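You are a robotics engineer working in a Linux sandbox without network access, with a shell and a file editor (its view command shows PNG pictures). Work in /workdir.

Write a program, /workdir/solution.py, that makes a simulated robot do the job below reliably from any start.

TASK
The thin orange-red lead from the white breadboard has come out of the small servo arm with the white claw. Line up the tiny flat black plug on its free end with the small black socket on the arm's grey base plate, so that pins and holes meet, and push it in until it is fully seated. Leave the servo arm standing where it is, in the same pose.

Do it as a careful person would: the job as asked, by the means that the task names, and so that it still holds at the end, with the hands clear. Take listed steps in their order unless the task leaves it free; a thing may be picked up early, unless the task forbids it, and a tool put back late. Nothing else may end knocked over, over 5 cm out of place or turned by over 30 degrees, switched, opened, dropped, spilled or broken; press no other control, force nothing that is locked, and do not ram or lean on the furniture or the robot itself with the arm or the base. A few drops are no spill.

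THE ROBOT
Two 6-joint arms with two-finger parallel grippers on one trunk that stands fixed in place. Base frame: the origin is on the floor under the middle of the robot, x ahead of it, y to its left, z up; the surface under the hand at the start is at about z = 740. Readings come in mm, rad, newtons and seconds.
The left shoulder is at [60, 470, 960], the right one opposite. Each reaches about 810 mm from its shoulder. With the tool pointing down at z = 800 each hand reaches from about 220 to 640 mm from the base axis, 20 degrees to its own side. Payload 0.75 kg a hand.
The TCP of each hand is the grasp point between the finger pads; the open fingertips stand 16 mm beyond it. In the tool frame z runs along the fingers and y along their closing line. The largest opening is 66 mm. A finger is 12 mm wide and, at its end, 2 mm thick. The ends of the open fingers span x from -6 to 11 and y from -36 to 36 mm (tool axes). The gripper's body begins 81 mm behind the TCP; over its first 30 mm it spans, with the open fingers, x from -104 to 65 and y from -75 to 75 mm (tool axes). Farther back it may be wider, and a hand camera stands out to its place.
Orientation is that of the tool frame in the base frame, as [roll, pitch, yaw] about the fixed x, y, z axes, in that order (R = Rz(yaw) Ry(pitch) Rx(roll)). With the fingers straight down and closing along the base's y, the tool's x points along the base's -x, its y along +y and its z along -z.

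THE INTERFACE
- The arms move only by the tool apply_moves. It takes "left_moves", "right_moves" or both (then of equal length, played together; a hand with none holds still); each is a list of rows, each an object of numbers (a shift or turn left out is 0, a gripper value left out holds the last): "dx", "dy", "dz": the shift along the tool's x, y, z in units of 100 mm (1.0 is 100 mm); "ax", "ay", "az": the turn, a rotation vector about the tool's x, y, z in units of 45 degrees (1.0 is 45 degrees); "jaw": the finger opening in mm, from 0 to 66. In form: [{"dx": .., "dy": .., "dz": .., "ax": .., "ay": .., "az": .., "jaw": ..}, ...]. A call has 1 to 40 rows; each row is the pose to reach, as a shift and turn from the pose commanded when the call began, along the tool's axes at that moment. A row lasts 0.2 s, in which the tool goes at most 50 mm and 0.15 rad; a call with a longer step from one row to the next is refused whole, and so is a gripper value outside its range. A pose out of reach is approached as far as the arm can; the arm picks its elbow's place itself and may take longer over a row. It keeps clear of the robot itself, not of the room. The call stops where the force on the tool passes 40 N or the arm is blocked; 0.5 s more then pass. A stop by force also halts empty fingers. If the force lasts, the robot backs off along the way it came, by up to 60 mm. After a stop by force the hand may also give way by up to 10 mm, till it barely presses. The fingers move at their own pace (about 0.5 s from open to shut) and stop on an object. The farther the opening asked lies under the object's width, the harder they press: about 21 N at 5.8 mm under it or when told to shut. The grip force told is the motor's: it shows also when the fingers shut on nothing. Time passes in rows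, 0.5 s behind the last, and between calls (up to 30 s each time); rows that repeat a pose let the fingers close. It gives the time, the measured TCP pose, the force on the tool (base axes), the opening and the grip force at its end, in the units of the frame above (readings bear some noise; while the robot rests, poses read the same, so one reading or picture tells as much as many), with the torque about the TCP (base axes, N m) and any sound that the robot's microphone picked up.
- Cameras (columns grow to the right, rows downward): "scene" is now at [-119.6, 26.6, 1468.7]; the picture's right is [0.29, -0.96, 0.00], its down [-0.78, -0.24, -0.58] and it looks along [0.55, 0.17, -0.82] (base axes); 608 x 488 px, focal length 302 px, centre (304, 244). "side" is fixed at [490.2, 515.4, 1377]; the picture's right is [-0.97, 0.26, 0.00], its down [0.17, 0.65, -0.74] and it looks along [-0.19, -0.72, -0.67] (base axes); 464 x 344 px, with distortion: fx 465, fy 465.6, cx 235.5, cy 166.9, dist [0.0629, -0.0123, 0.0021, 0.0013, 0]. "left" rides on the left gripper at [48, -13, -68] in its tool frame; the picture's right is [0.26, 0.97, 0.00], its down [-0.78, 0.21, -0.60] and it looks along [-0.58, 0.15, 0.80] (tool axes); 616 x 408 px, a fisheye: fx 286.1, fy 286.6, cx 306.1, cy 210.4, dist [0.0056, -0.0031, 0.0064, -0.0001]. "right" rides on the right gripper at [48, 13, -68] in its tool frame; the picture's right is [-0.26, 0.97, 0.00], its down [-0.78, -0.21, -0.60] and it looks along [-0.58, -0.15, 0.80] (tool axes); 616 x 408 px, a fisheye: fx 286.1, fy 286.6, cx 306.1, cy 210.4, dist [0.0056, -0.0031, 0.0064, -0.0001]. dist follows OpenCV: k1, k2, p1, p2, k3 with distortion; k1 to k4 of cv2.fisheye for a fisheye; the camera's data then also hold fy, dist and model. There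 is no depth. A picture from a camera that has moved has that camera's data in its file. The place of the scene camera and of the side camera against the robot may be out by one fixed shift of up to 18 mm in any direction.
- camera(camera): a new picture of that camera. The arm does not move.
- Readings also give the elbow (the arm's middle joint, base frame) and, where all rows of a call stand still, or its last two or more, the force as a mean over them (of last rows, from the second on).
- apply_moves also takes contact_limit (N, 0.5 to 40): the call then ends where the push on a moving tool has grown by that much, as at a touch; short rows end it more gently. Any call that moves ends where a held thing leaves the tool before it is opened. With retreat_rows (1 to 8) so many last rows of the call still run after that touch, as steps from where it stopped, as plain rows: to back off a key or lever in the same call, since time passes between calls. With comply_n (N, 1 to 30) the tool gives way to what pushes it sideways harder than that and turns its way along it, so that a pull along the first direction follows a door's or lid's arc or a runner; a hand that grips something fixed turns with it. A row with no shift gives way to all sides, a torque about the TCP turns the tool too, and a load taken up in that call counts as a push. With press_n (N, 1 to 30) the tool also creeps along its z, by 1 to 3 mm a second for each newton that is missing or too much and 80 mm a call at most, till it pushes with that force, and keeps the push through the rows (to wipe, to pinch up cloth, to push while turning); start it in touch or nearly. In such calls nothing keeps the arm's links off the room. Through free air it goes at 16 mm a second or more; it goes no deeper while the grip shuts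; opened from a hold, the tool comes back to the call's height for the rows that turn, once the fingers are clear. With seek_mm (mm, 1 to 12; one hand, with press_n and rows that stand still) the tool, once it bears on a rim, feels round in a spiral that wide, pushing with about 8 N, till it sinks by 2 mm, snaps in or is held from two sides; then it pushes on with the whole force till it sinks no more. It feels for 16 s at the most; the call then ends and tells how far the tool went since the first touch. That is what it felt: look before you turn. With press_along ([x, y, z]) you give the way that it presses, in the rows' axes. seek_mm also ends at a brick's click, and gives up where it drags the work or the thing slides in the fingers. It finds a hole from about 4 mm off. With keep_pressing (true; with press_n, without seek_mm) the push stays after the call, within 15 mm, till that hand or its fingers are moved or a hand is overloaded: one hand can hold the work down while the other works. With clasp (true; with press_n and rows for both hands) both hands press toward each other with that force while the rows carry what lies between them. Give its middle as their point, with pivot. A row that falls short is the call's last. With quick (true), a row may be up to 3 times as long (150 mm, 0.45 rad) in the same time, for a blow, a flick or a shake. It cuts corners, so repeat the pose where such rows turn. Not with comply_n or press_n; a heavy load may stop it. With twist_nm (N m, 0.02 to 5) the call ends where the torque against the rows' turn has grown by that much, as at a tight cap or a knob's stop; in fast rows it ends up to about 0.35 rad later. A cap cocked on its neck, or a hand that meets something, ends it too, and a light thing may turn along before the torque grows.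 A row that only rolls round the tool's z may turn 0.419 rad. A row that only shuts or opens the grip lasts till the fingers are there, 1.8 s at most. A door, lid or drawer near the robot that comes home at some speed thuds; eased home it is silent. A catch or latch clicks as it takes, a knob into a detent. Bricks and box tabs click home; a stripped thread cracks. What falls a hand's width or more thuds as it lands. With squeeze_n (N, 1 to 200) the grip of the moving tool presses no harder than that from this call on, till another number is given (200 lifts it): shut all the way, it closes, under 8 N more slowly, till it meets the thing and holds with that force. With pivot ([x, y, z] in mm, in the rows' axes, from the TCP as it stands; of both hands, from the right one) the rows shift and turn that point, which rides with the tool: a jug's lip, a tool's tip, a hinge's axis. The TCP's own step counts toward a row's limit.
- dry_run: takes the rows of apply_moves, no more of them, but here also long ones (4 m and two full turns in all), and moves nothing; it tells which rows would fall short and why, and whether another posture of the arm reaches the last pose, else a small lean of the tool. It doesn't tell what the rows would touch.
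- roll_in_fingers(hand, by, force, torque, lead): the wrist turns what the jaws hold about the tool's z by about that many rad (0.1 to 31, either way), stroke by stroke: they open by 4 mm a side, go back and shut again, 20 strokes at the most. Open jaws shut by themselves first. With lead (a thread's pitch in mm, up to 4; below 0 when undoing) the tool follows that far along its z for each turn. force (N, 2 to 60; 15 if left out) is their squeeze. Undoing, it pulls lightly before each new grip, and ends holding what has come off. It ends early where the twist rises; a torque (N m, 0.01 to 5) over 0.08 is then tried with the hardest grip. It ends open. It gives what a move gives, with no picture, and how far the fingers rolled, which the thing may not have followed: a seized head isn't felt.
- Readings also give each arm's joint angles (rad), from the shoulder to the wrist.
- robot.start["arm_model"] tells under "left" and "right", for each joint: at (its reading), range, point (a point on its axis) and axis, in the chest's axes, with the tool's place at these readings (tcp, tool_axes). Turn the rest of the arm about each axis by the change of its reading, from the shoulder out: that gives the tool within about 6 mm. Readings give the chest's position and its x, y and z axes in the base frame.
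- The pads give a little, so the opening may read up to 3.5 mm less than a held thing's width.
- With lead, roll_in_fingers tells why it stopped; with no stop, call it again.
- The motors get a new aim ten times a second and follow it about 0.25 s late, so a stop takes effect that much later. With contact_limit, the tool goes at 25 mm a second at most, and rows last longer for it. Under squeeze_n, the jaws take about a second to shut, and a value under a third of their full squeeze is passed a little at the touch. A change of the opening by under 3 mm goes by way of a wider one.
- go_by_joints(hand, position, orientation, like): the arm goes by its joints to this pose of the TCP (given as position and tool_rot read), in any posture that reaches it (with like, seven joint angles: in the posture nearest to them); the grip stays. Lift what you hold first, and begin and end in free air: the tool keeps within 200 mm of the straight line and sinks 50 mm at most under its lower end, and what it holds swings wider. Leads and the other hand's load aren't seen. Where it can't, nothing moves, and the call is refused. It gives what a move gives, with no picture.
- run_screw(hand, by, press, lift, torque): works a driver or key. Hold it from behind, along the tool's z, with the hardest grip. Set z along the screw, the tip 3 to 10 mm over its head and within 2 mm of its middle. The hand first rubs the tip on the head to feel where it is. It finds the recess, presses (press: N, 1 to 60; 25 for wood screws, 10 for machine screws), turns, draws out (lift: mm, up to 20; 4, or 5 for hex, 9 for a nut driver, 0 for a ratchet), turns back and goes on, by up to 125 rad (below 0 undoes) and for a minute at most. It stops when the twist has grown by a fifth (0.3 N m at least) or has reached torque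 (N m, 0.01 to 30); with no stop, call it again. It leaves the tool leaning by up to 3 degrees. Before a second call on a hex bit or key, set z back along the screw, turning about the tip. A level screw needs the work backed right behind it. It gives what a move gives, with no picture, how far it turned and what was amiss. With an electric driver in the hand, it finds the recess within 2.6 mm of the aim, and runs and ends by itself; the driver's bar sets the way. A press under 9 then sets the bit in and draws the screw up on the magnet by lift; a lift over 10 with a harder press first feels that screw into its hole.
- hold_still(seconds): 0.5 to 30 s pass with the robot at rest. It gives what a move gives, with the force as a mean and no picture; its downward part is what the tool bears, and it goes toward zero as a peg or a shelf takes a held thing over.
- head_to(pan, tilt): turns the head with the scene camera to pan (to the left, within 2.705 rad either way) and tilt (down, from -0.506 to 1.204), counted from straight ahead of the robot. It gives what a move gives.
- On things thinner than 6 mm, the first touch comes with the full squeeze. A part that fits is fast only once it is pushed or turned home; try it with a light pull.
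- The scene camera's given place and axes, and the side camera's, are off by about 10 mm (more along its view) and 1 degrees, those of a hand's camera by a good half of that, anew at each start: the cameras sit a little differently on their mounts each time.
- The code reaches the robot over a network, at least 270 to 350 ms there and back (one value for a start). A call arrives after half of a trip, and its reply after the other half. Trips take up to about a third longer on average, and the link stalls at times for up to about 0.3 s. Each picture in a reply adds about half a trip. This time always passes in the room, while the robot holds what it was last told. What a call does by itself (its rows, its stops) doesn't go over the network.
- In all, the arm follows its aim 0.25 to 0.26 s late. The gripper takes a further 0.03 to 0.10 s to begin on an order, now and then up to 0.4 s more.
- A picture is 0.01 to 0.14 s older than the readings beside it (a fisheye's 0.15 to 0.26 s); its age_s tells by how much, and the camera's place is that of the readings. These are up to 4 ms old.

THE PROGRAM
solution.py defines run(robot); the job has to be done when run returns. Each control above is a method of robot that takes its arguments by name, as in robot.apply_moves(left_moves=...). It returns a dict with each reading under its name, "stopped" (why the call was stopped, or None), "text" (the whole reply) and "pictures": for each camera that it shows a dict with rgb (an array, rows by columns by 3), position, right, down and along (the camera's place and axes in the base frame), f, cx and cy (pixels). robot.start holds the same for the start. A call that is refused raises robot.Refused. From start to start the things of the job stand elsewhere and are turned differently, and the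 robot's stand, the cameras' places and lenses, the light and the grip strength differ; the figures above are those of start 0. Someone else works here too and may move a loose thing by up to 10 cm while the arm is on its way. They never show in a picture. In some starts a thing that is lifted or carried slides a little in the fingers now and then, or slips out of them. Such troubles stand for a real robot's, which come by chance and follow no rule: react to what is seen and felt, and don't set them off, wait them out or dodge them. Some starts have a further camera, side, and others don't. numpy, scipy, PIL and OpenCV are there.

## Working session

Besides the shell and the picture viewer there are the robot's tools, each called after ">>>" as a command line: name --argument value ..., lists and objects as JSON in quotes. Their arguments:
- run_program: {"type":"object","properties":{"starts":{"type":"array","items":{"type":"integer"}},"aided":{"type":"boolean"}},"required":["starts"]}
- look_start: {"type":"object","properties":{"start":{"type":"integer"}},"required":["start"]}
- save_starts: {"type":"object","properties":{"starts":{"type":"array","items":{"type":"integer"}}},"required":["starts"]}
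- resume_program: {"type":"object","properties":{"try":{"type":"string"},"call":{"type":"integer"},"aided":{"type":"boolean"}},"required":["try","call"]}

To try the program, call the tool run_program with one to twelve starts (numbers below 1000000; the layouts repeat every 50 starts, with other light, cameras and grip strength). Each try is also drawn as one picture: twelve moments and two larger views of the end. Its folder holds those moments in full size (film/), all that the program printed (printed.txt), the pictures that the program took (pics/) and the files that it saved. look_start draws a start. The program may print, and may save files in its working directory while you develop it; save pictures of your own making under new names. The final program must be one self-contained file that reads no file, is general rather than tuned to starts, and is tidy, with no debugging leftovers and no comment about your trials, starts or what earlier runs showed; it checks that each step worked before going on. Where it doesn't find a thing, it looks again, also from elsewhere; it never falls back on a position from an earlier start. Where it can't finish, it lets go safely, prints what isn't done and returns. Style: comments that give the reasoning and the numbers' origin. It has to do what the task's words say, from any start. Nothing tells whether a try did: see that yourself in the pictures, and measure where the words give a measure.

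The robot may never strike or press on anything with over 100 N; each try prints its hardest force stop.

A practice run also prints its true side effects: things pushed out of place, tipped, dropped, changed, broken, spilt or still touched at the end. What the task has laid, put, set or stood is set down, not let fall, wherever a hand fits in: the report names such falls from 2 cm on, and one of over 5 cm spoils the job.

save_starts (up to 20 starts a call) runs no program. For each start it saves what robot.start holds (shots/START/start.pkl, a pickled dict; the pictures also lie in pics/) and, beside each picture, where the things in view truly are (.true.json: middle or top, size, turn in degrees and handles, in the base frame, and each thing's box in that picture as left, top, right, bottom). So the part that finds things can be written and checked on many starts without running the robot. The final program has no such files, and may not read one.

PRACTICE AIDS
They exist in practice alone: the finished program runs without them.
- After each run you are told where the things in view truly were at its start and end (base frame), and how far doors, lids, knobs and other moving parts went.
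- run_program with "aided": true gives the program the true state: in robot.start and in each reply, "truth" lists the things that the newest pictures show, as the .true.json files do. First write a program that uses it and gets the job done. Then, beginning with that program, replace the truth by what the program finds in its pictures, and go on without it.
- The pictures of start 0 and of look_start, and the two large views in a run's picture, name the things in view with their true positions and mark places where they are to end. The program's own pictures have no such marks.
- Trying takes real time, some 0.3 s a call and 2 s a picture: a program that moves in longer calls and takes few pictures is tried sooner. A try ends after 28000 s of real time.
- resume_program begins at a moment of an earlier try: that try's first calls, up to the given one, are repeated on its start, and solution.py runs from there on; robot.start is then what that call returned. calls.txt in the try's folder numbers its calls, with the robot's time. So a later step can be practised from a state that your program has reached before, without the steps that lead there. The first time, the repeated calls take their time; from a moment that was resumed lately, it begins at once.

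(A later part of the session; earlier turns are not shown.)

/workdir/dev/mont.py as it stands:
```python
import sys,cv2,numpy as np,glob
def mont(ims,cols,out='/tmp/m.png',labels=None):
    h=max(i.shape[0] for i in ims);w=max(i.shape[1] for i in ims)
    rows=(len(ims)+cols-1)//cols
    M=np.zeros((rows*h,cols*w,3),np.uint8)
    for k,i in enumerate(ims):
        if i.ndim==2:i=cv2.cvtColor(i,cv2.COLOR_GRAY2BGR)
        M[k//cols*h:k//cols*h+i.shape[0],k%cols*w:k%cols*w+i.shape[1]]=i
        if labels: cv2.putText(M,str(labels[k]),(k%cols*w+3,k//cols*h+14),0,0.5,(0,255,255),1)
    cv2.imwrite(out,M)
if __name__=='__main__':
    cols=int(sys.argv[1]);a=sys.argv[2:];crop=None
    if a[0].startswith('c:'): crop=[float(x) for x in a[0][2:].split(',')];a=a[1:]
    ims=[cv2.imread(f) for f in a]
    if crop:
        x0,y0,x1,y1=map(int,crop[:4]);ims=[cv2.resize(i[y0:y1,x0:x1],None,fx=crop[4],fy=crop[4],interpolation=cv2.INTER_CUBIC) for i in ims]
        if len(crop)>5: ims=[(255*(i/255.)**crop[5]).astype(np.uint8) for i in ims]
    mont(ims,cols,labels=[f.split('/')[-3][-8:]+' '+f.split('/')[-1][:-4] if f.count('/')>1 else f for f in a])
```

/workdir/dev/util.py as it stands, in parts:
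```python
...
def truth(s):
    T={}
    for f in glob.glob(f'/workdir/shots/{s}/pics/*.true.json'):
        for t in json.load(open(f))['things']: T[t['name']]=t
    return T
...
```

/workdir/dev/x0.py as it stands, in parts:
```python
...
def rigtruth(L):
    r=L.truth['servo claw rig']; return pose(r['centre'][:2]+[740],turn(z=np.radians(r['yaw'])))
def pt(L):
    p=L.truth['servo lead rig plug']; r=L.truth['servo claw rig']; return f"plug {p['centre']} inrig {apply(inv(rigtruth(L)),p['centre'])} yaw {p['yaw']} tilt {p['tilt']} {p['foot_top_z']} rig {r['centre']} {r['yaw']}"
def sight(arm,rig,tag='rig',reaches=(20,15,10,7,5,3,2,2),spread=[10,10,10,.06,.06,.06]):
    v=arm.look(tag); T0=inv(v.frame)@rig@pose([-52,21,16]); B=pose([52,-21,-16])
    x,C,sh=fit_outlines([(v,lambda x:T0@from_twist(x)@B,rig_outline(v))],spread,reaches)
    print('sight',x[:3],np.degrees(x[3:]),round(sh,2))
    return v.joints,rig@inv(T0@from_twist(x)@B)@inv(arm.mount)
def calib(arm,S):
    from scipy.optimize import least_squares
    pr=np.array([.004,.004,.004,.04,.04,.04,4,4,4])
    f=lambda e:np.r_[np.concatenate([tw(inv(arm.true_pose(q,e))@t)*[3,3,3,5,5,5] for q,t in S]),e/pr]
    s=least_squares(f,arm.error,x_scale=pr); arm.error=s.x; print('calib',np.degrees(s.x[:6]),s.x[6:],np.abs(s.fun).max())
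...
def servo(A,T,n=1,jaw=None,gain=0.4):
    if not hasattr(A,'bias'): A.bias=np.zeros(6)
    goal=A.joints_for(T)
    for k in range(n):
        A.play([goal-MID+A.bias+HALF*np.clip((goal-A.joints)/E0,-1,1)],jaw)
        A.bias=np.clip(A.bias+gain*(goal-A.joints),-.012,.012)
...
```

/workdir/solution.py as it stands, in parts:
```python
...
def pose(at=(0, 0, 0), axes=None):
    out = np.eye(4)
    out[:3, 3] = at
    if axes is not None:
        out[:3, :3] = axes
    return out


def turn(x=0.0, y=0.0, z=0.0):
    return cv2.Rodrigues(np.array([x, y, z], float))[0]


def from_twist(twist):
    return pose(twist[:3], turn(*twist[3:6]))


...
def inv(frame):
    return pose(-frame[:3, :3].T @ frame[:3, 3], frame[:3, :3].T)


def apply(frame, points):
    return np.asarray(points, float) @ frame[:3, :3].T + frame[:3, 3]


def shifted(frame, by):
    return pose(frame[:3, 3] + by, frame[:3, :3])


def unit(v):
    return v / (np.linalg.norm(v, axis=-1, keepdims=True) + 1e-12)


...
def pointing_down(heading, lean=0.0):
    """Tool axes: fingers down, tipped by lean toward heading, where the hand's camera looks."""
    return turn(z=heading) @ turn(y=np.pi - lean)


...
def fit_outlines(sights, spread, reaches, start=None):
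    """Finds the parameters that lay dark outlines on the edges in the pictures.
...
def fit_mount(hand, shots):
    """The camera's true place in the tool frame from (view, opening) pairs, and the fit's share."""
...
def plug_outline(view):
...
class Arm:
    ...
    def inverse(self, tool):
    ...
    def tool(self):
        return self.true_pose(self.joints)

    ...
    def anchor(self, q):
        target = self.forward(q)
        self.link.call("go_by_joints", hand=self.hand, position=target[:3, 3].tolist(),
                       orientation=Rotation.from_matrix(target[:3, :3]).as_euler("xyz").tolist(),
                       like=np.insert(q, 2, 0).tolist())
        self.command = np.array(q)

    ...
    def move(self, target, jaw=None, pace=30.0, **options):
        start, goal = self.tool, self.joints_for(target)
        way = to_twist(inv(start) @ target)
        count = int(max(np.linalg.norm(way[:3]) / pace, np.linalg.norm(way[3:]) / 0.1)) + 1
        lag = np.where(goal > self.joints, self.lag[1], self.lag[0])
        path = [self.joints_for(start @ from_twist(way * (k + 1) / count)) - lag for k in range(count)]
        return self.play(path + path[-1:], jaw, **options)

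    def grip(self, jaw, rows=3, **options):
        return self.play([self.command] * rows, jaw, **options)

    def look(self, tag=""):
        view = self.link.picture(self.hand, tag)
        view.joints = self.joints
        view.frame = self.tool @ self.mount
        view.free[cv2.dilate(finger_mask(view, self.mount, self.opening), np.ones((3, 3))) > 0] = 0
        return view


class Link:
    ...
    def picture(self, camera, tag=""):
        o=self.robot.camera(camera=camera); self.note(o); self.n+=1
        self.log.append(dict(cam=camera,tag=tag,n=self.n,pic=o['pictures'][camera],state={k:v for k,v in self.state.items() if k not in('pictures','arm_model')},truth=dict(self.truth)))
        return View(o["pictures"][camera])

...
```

View /tmp/m.png

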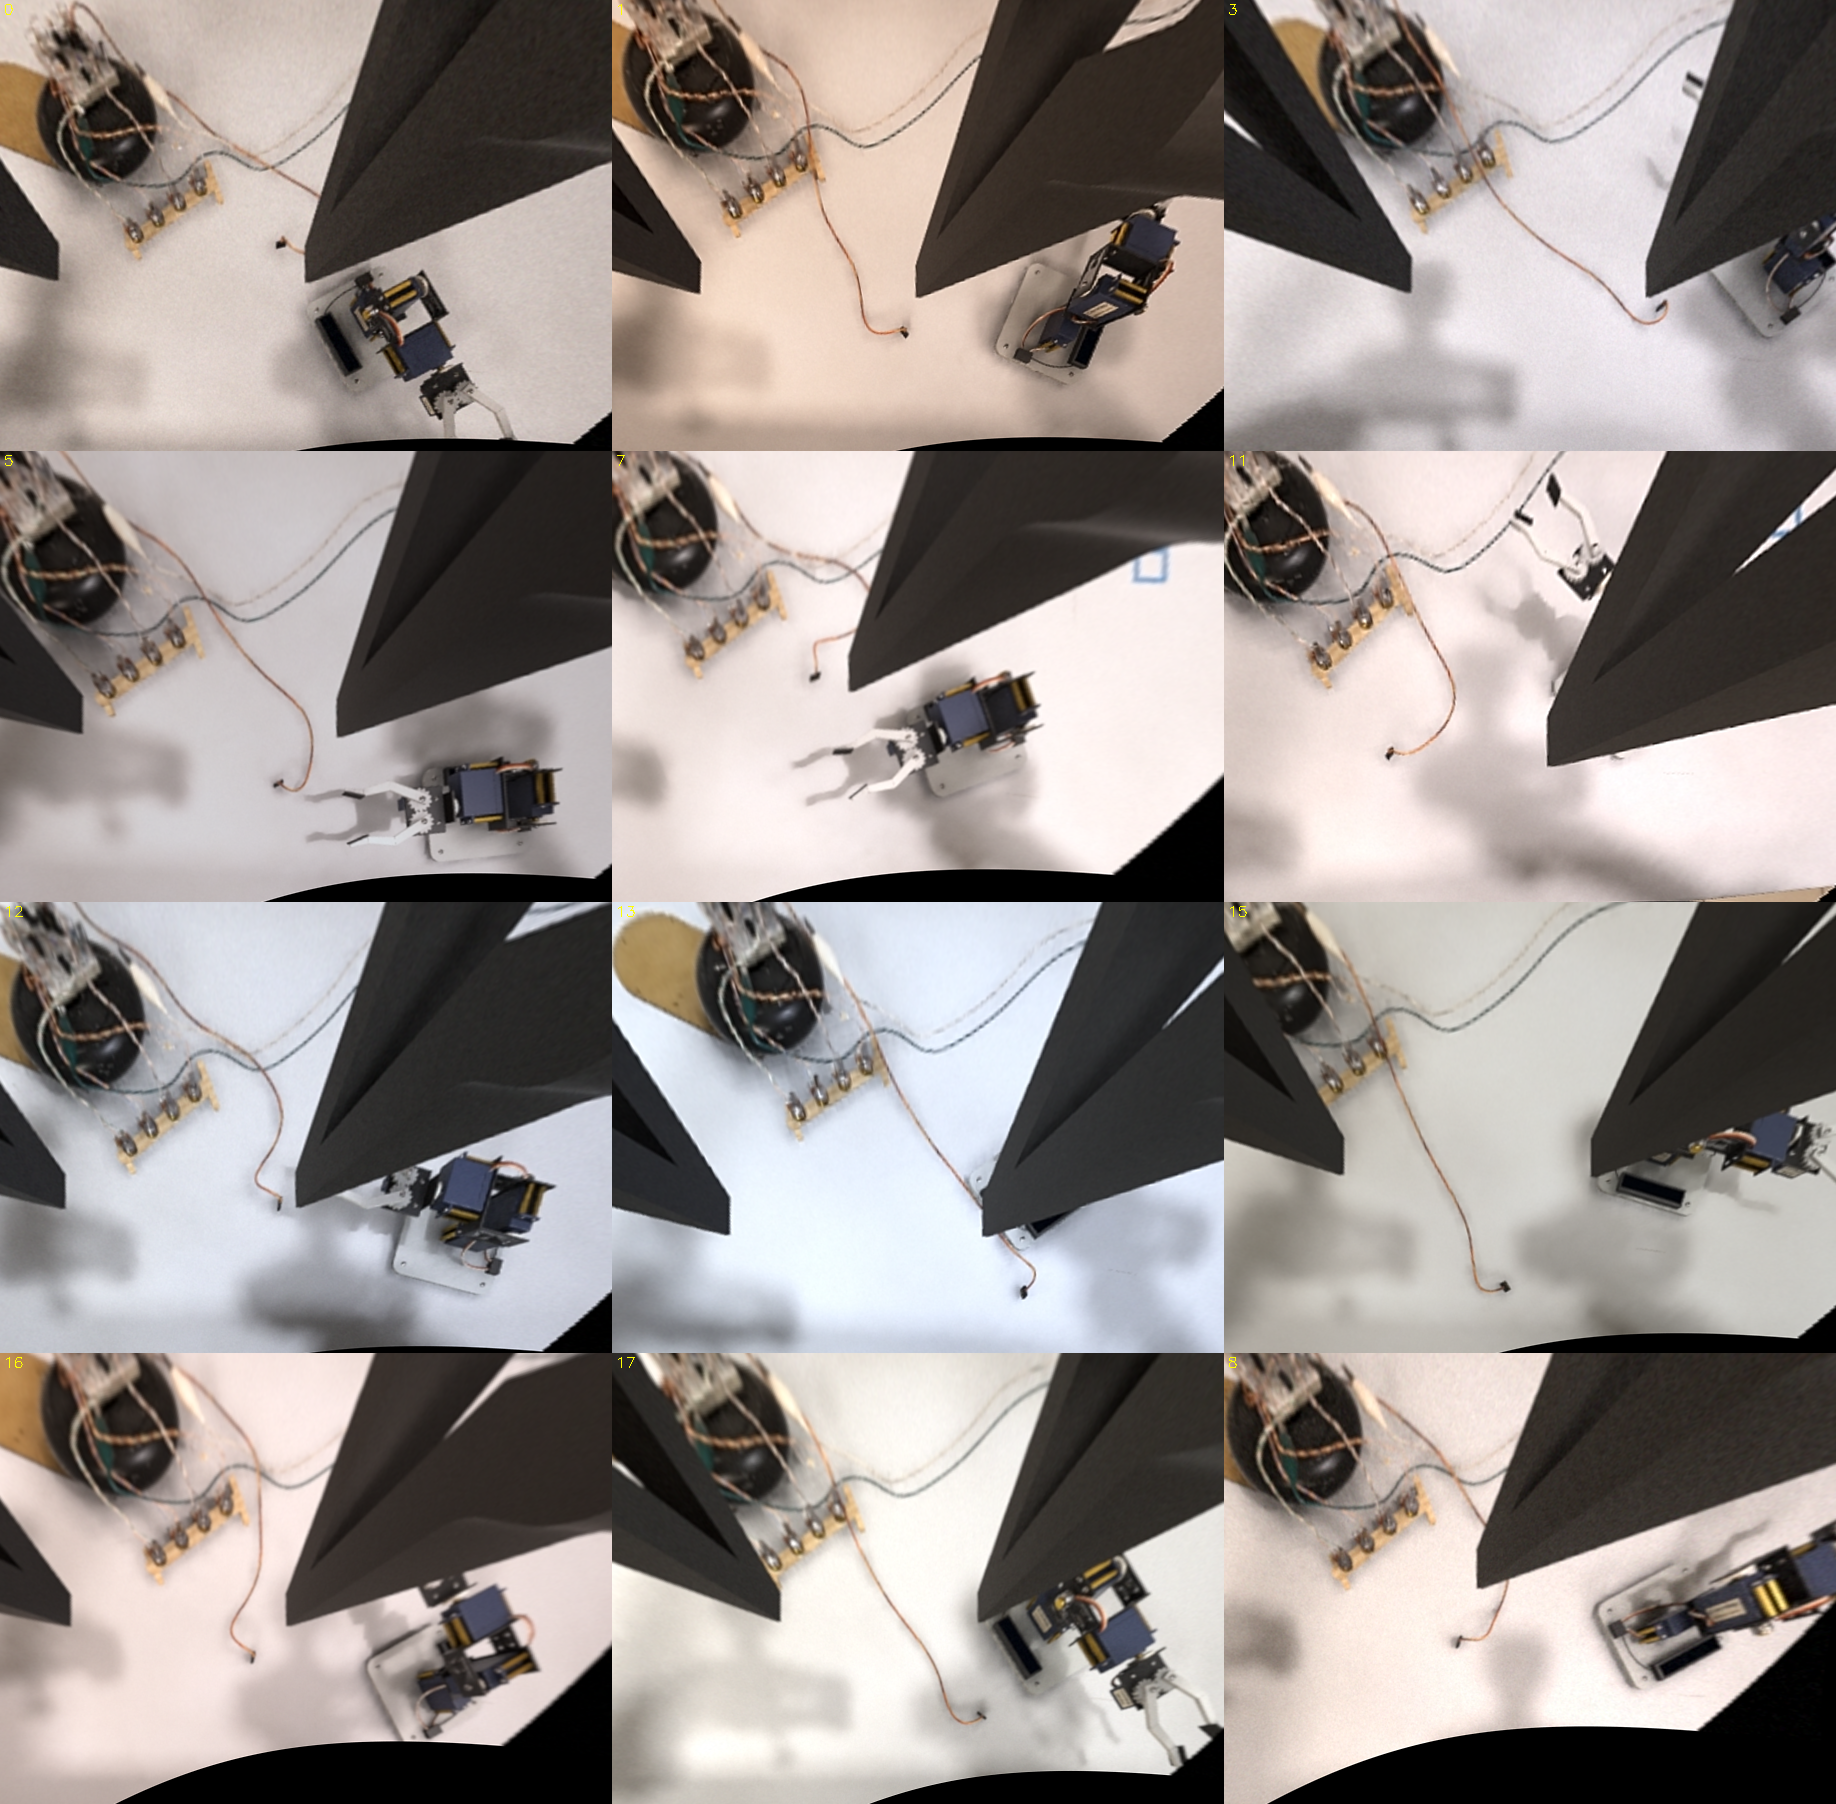

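```bash
cd /workdir/dev; cat > x5.py <<'E'
def run(robot):
    L=Link(robot); A=Arm(L,'left'); O=Arm(L,'right'); rig=rigtruth(L); A.dirs=np.ones(6)
    def tr():
        L.picture('scene'); k=L.truth['knob board']; p=(A.tool@H)[:3,3]; print(p,np.linalg.norm(p[:2]-ex).round(),k['centre'],k['yaw'],L.truth['servo lead']['corners'],A.opening)
    try:
        ex=np.array(L.truth['knob board']['centre'][:2])+[128,71]
        O.anchor(O.inverse(pose([300,-300,980],pointing_down(0)))); A.anchor(A.inverse(pose([300,250,950],pointing_down(0))))
        sh=[]
        for j in(66,30): A.grip(j); sh.append((L.picture(A.hand,'finger'),A.opening))
        A.mount,s=fit_mount(A.hand,sh); print('mount',s)
        A.grip(66);S=[]
        for p,hd,ln in (([330,0,900],-1,0.4),([300,-60,890],-0.5,0.5),([420,-20,890],-1.6,0.5)):
            A.move(pose(p,pointing_down(hd,ln)));S.append(sight(A,rig));calib(A,S)
        p=L.truth['servo lead rig plug']; plug=pose(p['centre'],turn(z=np.radians(p['yaw'])))
        G=pose([0,0,-1],pointing_down(0,0))@pose([-4.6,0,-16])
        A.move(shifted(plug@G,[0,40,150]),jaw=30)
        V=[]
        for d in ([-15,45,70],[25,25,60],[0,0,30]):
            A.move(shifted(plug@G,d),pace=15); v=A.look('plug'); V.append((v,lambda x,T=inv(v.frame)@plug:T@from_twist(x),plug_outline(v)))
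        x,C,s=fit_outlines(V,[3,3,3,.1,.1,.1],(8,6,4,3,2,2)); print('plug',x[:3],np.degrees(x[3:]),s,np.sqrt(np.diag(C)))
        plug=plug@from_twist(x)
        G=pose([0,0,-2],pointing_down(0,0.5))@pose([-4.6,0,-16])
        A.move(plug@G,pace=5); servo(A,plug@G,3); A.look('pre'); print(pt(L))
        A.grip(0,5); H=inv(A.tool)@plug
        A.move(shifted(plug@G,[0,0,20]),pace=10); tr()
        u=unit(np.array([200,50])-ex)
        for d in (380,420,460,500,530,560):
            A.move(pose(np.r_[ex+u*d,770],plug[:3,:3])@G,pace=8); tr()
    finally: pickle.dump(L.log,open('log.pkl','wb'))
E
cat src/*.py x0.py x5.py > ../solution.py
```

```text
(no output)
```

>>> run_program --starts '[12]' --aided true

```text
start 12: the program ran to its end; ended at 55 s after 40 calls; force stops 0; side effects: rig plug is still touched; servo lead is still touched; picture: runs/013_start12/film.png
truly, at the start (base frame, mm): servo lead rig plug middle [411.0, 97.0, 746.0], turned -97.0 degrees; servo claw rig middle [369.0, -105.0, 765.0], turned 75.0 degrees; claw thumb middle [386.0, 34.0, 828.0], turned to 17.5 degrees (shut 0.0, open 35.0); claw finger middle [424.0, 24.0, 828.0], turned to 17.5 degrees (shut 0.0, open 35.0); claw boom middle [390.0, -63.0, 826.0], turned to -0.0 degrees (shut -25.0, open 50.0); claw turntable middle [372.0, -106.0, 815.0], turned to -0.0 degrees (shut -75.0, open 75.0); claw wrist middle [401.0, -10.0, 815.0], turned to 0.0 degrees (shut -75.0, open 75.0); pan knob middle [474.0, 269.0, 769.0], turned to 0.0 degrees (shut -150.0, open 150.0); knob board middle [522.0, 237.0, 760.0], turned -52.0 degrees; crocodile clip middle [550.0, 312.0, 800.0], turned -142.0 degrees; claw wire middle [566.0, 294.0, 798.0]; roll wire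 middle [553.0, 316.0, 793.0]; pan wire middle [555.0, 315.0, 794.0]; tilt wire middle [599.0, 280.0, 801.0]; crocodile clip middle [609.0, 238.0, 793.0], turned -142.0 degrees; servo lead middle [586.0, 191.0, 758.0]
truly, at the end (base frame, mm): servo lead rig plug middle [219.0, 52.0, 774.0], turned -94.0 degrees; servo claw rig middle [369.0, -105.0, 765.0], turned 75.0 degrees; claw thumb middle [386.0, 34.0, 828.0], turned to 17.5 degrees (shut 0.0, open 35.0); claw wrist middle [401.0, -10.0, 815.0], turned to 0.0 degrees (shut -75.0, open 75.0); claw finger middle [424.0, 24.0, 828.0], turned to 17.5 degrees (shut 0.0, open 35.0); claw boom middle [390.0, -63.0, 826.0], turned to -0.0 degrees (shut -25.0, open 50.0); claw turntable middle [372.0, -106.0, 815.0], turned to -0.0 degrees (shut -75.0, open 75.0); servo lead middle [440.0, 167.0, 787.0]; roll knob middle [476.0, 245.0, 769.0], turned to 0.0 degrees (shut -150.0, open 150.0); tilt knob middle [494.0, 218.0, 769.0], turned to -50.0 degrees (shut -150.0, open 150.0); knob board middle [504.0, 236.0, 760.0], turned -57.0 degrees; claw knob middle [511.0, 192.0, 769.0], turned to -0.0 degrees (shut -150.0, open 150.0); crocodile clip middle [586.0, 227.0, 793.0], turned -150.0 degrees; crocodile clip middle [538.0, 309.0, 800.0], turned -150.0 degrees; pan wire middle [544.0, 310.0, 794.0]; test cube middle [650.0, -385.0, 748.0], turned -78.0 degrees
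truly, parts that move: claw thumb turns from 0 (shut) to 35 (open) degrees: 17.5 at the start, 17.5 to 17.5 on the way, 17.5 at the end; claw finger turns from 0 (shut) to 35 (open) degrees: 17.5 at the start, 17.5 to 17.5 on the way, 17.5 at the end; claw boom turns from -25 (shut) to 50 (open) degrees: -0 at the start, -0 to -0 on the way, -0 at the end; claw turntable turns from -75 (shut) to 75 (open) degrees: -0 at the start, -0 to -0 on the way, -0 at the end; claw wrist turns from -75 (shut) to 75 (open) degrees: 0 at the start, 0 to 0 on the way, 0 at the end; pan knob turns from -150 (shut) to 150 (open) degrees: 0 at the start, 0 to 0 on the way, 0 at the end; roll knob turns from -150 (shut) to 150 (open) degrees: -0 at the start, -0 to -0 on the way, 0 at the end; tilt knob turns from -150 (shut) to 150 (open) degrees: -50 at the start, -50 to -50 on the way, -50 at the end
mount 0.993103448275862
sight [-9.78 -1.25  3.08] [-2.7   1.24 -2.44] 0.74
calib [-0.09 -0.07 -0.08  0.29  2.92  2.27] [ 4.41 -3.24  4.92] 1.2749170473816642
sight [-3.99 -1.9   5.59] [-1.01 -0.75  1.56] 0.94
calib [-0.76 -0.25 -0.18  2.67  3.25 -0.4 ] [ 6.48 -1.45  1.39] 8.734870052534461
sight [-2.86  5.37  2.08] [ 0.79 -0.28 -0.18] 0.98
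calib [-1.19  0.33 -0.07  2.61  2.07 -0.82] [ 2.73 -0.69  5.8 ] 12.59537311826125
plug [-0.25 -2.27  2.7 ] [ 0.78 -0.94  1.  ] 0.9873417721518988 [0.18 0.05 0.4  0.01 0.01 0.01]
plug [411.0, 97.0, 746.0] inrig [205.99  11.71   6.  ] yaw -97.0 tilt 0 [740.0, 752.0] rig [369.0, -105.0, 765.0] 75.0
[408.95  99.82 769.69] 319.0 [522.0, 237.0, 760.0] -52.0 [[701.0, 279.0, 746.0], [643.0, 317.0, 819.0], [409.0, 98.0, 780.0], [409.0, 98.0, 780.0]] 11.4
[323.38 118.35 773.46] 378.0 [522.0, 237.0, 760.0] -52.0 [[664.0, 250.0, 754.0], [656.0, 313.0, 829.0], [327.0, 135.0, 793.0], [324.0, 118.0, 783.0]] 11.4
[288.74  98.09 774.33] 418.0 [522.0, 237.0, 760.0] -52.0 [[669.0, 290.0, 800.0], [643.0, 316.0, 825.0], [293.0, 115.0, 793.0], [289.0, 98.0, 784.0]] 11.4
[252.22  78.1  774.55] 459.0 [522.0, 237.0, 760.0] -52.0 [[660.0, 295.0, 818.0], [643.0, 316.0, 825.0], [256.0, 96.0, 793.0], [253.0, 79.0, 784.0]] 11.4
[245.08  72.5  774.29] 468.0 [522.0, 237.0, 760.0] -52.0 [[656.0, 293.0, 818.0], [643.0, 316.0, 825.0], [249.0, 91.0, 793.0], [245.0, 73.0, 784.0]] 11.4
[227.69  59.31 774.82] 490.0 [519.0, 238.0, 760.0] -51.0 [[650.0, 295.0, 825.0], [638.0, 310.0, 819.0], [232.0, 78.0, 793.0], [228.0, 61.0, 784.0]] 11.4
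[217.63  49.74 776.64] 504.0 [504.0, 236.0, 760.0] -57.0 [[641.0, 285.0, 824.0], [631.0, 300.0, 819.0], [222.0, 69.0, 795.0], [218.0, 51.0, 786.0]] 11.4
```

```bash
cd /workdir; python3 dev/mont.py 2 c:150,100,450,320,3 $(ls runs/013_start12/pics/*scene.png | sed -n '1p;3,5p;7,8p')
```

```text
(no output)
```

View /tmp/m.png

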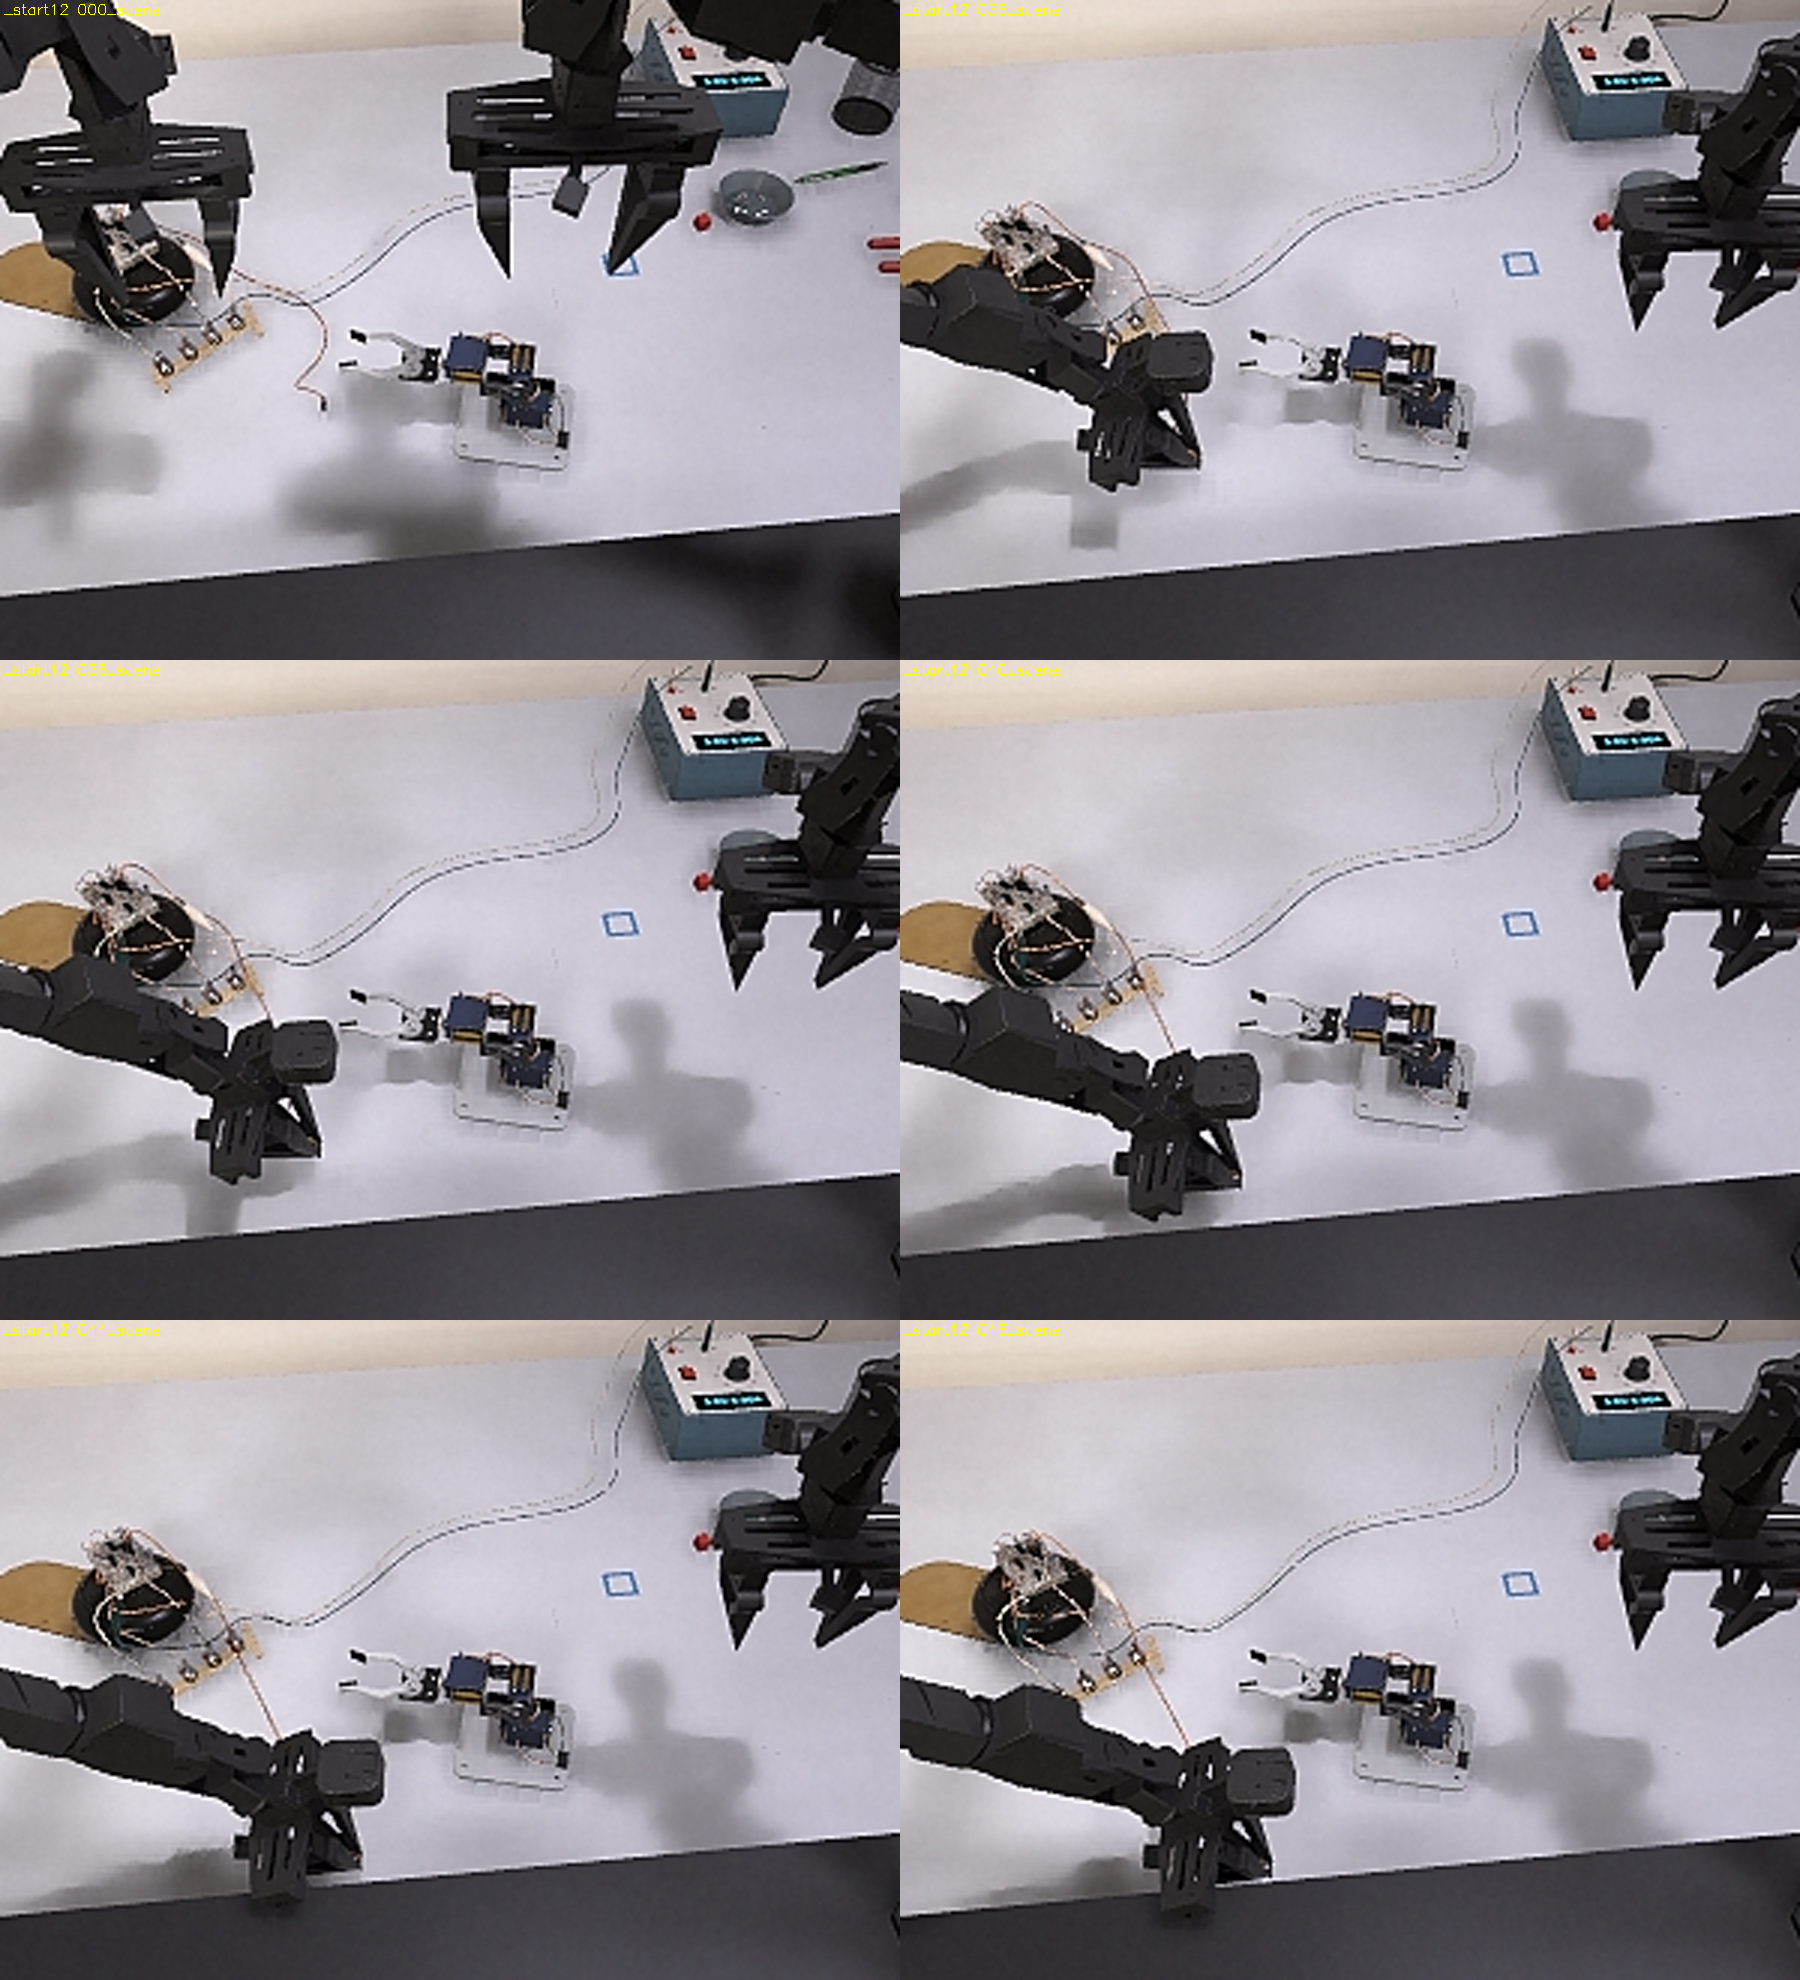

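```bash
cd /workdir/dev; cat > x6.py <<'E'
def run(robot):
    L=Link(robot); A=Arm(L,'left'); O=Arm(L,'right'); rig=rigtruth(L); rng=np.random.default_rng(1)
    try:
        O.anchor(O.inverse(pose([300,-330,980],pointing_down(0)))); A.anchor(A.inverse(pose([300,250,950],pointing_down(0))))
        sh=[]
        for j in(30,66): A.grip(j); sh.append((L.picture(A.hand,'finger'),A.opening))
        A.mount,s=fit_mount(A.hand,sh); print('mount',s)
        P=[]
        while len(P)<26:
            az=rng.uniform(-2.6,0.6); ln=rng.uniform(0,0.9); hd=rng.uniform(-3.2,1.2)
            R=pointing_down(az,ln)@turn(z=az-hd); look=R@unit(np.array([-0.4,0.1,0.9]))
            T=pose(rig[:3,3]+[0,0,40]-look*rng.uniform(200,280)-R@A.mount[:3,3],R); q=A.inverse(T)
            low=apply(T,[[0,36,16],[0,-36,16],[-104,0,-81],[0,75,-81],[0,-75,-81]])[:,2].min()
            if low>880 and np.linalg.norm(T[:3,3]-200*R[:,2]-A.shoulder)<585 and q[4]>0.35 and abs(q[5])<2.9 and abs(q[3])<1.4: P.append((q,T))
        while P:
            q,T=P.pop(int(np.argmin([np.abs(p[0]-A.joints).sum() for p in P])))
            A.move(T); A.look('rig')
            if L.state['stopped']: print(L.state['stopped'])
    finally: pickle.dump(L.log,open('log.pkl','wb'))
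E
cat src/*.py x0.py x6.py > ../solution.py
```

```text
(no output)
```

>>> run_program --starts '[8,12]' --aided true

```text
start 8: the program crashed; ended at 82 s after 57 calls; force stops 0; side effects: none; picture: runs/014_start8/film.png
truly, at the start (base frame, mm): servo lead rig plug middle [435.0, 144.0, 746.0], turned 71.0 degrees; servo claw rig middle [448.0, -88.0, 765.0], turned -63.0 degrees; claw turntable middle [445.0, -90.0, 815.0], turned to -0.0 degrees (shut -75.0, open 75.0); claw boom middle [461.0, -134.0, 826.0], turned to -0.0 degrees (shut -25.0, open 50.0); tilt knob middle [563.0, 219.0, 769.0], turned to -50.0 degrees (shut -150.0, open 150.0); crocodile clip middle [600.0, 312.0, 800.0], turned -142.0 degrees; knob board middle [572.0, 237.0, 760.0], turned -52.0 degrees; claw knob middle [583.0, 194.0, 769.0], turned to 0.0 degrees (shut -150.0, open 150.0); claw wire middle [616.0, 294.0, 798.0]; roll wire middle [603.0, 316.0, 793.0]; pan wire middle [605.0, 315.0, 794.0]; claw wrist middle [488.0, -180.0, 815.0], turned to 0.0 degrees (shut -75.0, open 75.0); tilt wire middle [649.0, 280.0, 801.0]; servo lead middle [612.0, 183.0, 759.0]; crocodile clip middle [658.0, 238.0, 793.0], turned -142.0 degrees; claw finger middle [493.0, -221.0, 828.0], turned to 17.5 degrees (shut 0.0, open 35.0)
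truly, at the end (base frame, mm): servo lead rig plug middle [435.0, 144.0, 746.0], turned 71.0 degrees; servo claw rig middle [448.0, -88.0, 765.0], turned -63.0 degrees; claw turntable middle [445.0, -90.0, 815.0], turned to -0.0 degrees (shut -75.0, open 75.0); claw boom middle [461.0, -134.0, 826.0], turned to -0.0 degrees (shut -25.0, open 50.0); claw wrist middle [488.0, -180.0, 815.0], turned to 0.0 degrees (shut -75.0, open 75.0); claw thumb middle [528.0, -203.0, 828.0], turned to 17.5 degrees (shut 0.0, open 35.0); claw finger middle [493.0, -221.0, 828.0], turned to 17.5 degrees (shut 0.0, open 35.0); claw knob middle [583.0, 194.0, 769.0], turned to 0.0 degrees (shut -150.0, open 150.0); tilt knob middle [563.0, 219.0, 769.0], turned to -50.0 degrees (shut -150.0, open 150.0); servo lead middle [612.0, 183.0, 759.0]; roll knob middle [544.0, 244.0, 769.0], turned to -0.0 degrees (shut -150.0, open 150.0); knob board middle [572.0, 237.0, 760.0], turned -52.0 degrees; pan knob middle [524.0, 269.0, 769.0], turned to 0.0 degrees (shut -150.0, open 150.0); crocodile clip middle [658.0, 238.0, 793.0], turned -142.0 degrees; claw wire middle [616.0, 294.0, 798.0]; crocodile clip middle [600.0, 312.0, 800.0], turned -142.0 degrees
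truly, parts that move: claw turntable turns from -75 (shut) to 75 (open) degrees: -0 at the start, -0 to -0 on the way, -0 at the end; claw boom turns from -25 (shut) to 50 (open) degrees: -0 at the start, -0 to -0 on the way, -0 at the end; tilt knob turns from -150 (shut) to 150 (open) degrees: -50 at the start, -50 to -50 on the way, -50 at the end; claw knob turns from -150 (shut) to 150 (open) degrees: 0 at the start, 0 to 0 on the way, 0 at the end; claw wrist turns from -75 (shut) to 75 (open) degrees: 0 at the start, 0 to 0 on the way, 0 at the end; claw finger turns from 0 (shut) to 35 (open) degrees: 17.5 at the start, 17.5 to 17.5 on the way, 17.5 at the end; claw thumb turns from 0 (shut) to 35 (open) degrees: 17.5 at the start, 17.5 to 17.5 on the way, 17.5 at the end; pan knob turns from -150 (shut) to 150 (open) degrees: 0 at the start, 0 to 0 on the way, 0 at the end
mount 0.9724137931034482
Traceback (most recent call last):
  File "solution.py", line 515, in run
    A.move(T); A.look('rig')
    ~~~~~~^^^
  File "solution.py", line 416, in move
    return self.play(path + path[-1:], jaw, **options)
           ~~~~~~~~~^^^^^^^^^^^^^^^^^^^^^^^^^^^^^^^^^^
  File "solution.py", line 406, in play
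    reply = self.link.call("apply_moves", **{f"{self.hand}_moves": rows}, **options)
  File "solution.py", line 439, in call
    self.state = getattr(self.robot, name)(**arguments); self.note(self.state); self.n+=1
                 ~~~~~~~~~~~~~~~~~~~~~~~~~^^^^^^^^^^^^^
Refused: row 4 steps farther than a row can; nothing moved

start 12: the program ran to its end; ended at 75 s after 58 calls; force stops 0; side effects: none; picture: runs/014_start12/film.png
truly, at the start (base frame, mm): servo lead rig plug middle [411.0, 97.0, 746.0], turned -97.0 degrees; servo claw rig middle [369.0, -105.0, 765.0], turned 75.0 degrees; claw thumb middle [386.0, 34.0, 828.0], turned to 17.5 degrees (shut 0.0, open 35.0); claw finger middle [424.0, 24.0, 828.0], turned to 17.5 degrees (shut 0.0, open 35.0); claw boom middle [390.0, -63.0, 826.0], turned to -0.0 degrees (shut -25.0, open 50.0); claw turntable middle [372.0, -106.0, 815.0], turned to -0.0 degrees (shut -75.0, open 75.0); claw wrist middle [401.0, -10.0, 815.0], turned to 0.0 degrees (shut -75.0, open 75.0); pan knob middle [474.0, 269.0, 769.0], turned to 0.0 degrees (shut -150.0, open 150.0); knob board middle [522.0, 237.0, 760.0], turned -52.0 degrees; crocodile clip middle [550.0, 312.0, 800.0], turned -142.0 degrees; claw wire middle [566.0, 294.0, 798.0]; roll wire middle [553.0, 316.0, 793.0]; pan wire middle [555.0, 315.0, 794.0]; tilt wire middle [599.0, 280.0, 801.0]; crocodile clip middle [609.0, 238.0, 793.0], turned -142.0 degrees; servo lead middle [586.0, 191.0, 758.0]
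truly, at the end (base frame, mm): servo lead rig plug middle [411.0, 97.0, 746.0], turned -97.0 degrees; servo claw rig middle [369.0, -105.0, 765.0], turned 75.0 degrees; claw thumb middle [386.0, 34.0, 828.0], turned to 17.5 degrees (shut 0.0, open 35.0); claw wrist middle [401.0, -10.0, 815.0], turned to 0.0 degrees (shut -75.0, open 75.0); claw boom middle [390.0, -63.0, 826.0], turned to -0.0 degrees (shut -25.0, open 50.0); claw finger middle [424.0, 24.0, 828.0], turned to 17.5 degrees (shut 0.0, open 35.0); claw turntable middle [372.0, -106.0, 815.0], turned to -0.0 degrees (shut -75.0, open 75.0); claw knob middle [533.0, 194.0, 769.0], turned to 0.0 degrees (shut -150.0, open 150.0); tilt knob middle [513.0, 219.0, 769.0], turned to -50.0 degrees (shut -150.0, open 150.0); roll knob middle [494.0, 244.0, 769.0], turned to -0.0 degrees (shut -150.0, open 150.0); knob board middle [522.0, 237.0, 760.0], turned -52.0 degrees; pan knob middle [474.0, 269.0, 769.0], turned to 0.0 degrees (shut -150.0, open 150.0); servo lead middle [586.0, 191.0, 758.0]; crocodile clip middle [609.0, 238.0, 793.0], turned -142.0 degrees; claw wire middle [566.0, 294.0, 798.0]; tilt wire middle [599.0, 280.0, 801.0]
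truly, parts that move: claw thumb turns from 0 (shut) to 35 (open) degrees: 17.5 at the start, 17.5 to 17.5 on the way, 17.5 at the end; claw finger turns from 0 (shut) to 35 (open) degrees: 17.5 at the start, 17.5 to 17.5 on the way, 17.5 at the end; claw boom turns from -25 (shut) to 50 (open) degrees: -0 at the start, -0 to -0 on the way, -0 at the end; claw turntable turns from -75 (shut) to 75 (open) degrees: -0 at the start, -0 to -0 on the way, -0 at the end; claw wrist turns from -75 (shut) to 75 (open) degrees: 0 at the start, 0 to 0 on the way, 0 at the end; pan knob turns from -150 (shut) to 150 (open) degrees: 0 at the start, 0 to 0 on the way, 0 at the end; roll knob turns from -150 (shut) to 150 (open) degrees: -0 at the start, -0 to -0 on the way, -0 at the end; tilt knob turns from -150 (shut) to 150 (open) degrees: -50 at the start, -50 to -50 on the way, -50 at the end
mount 0.993103448275862
```

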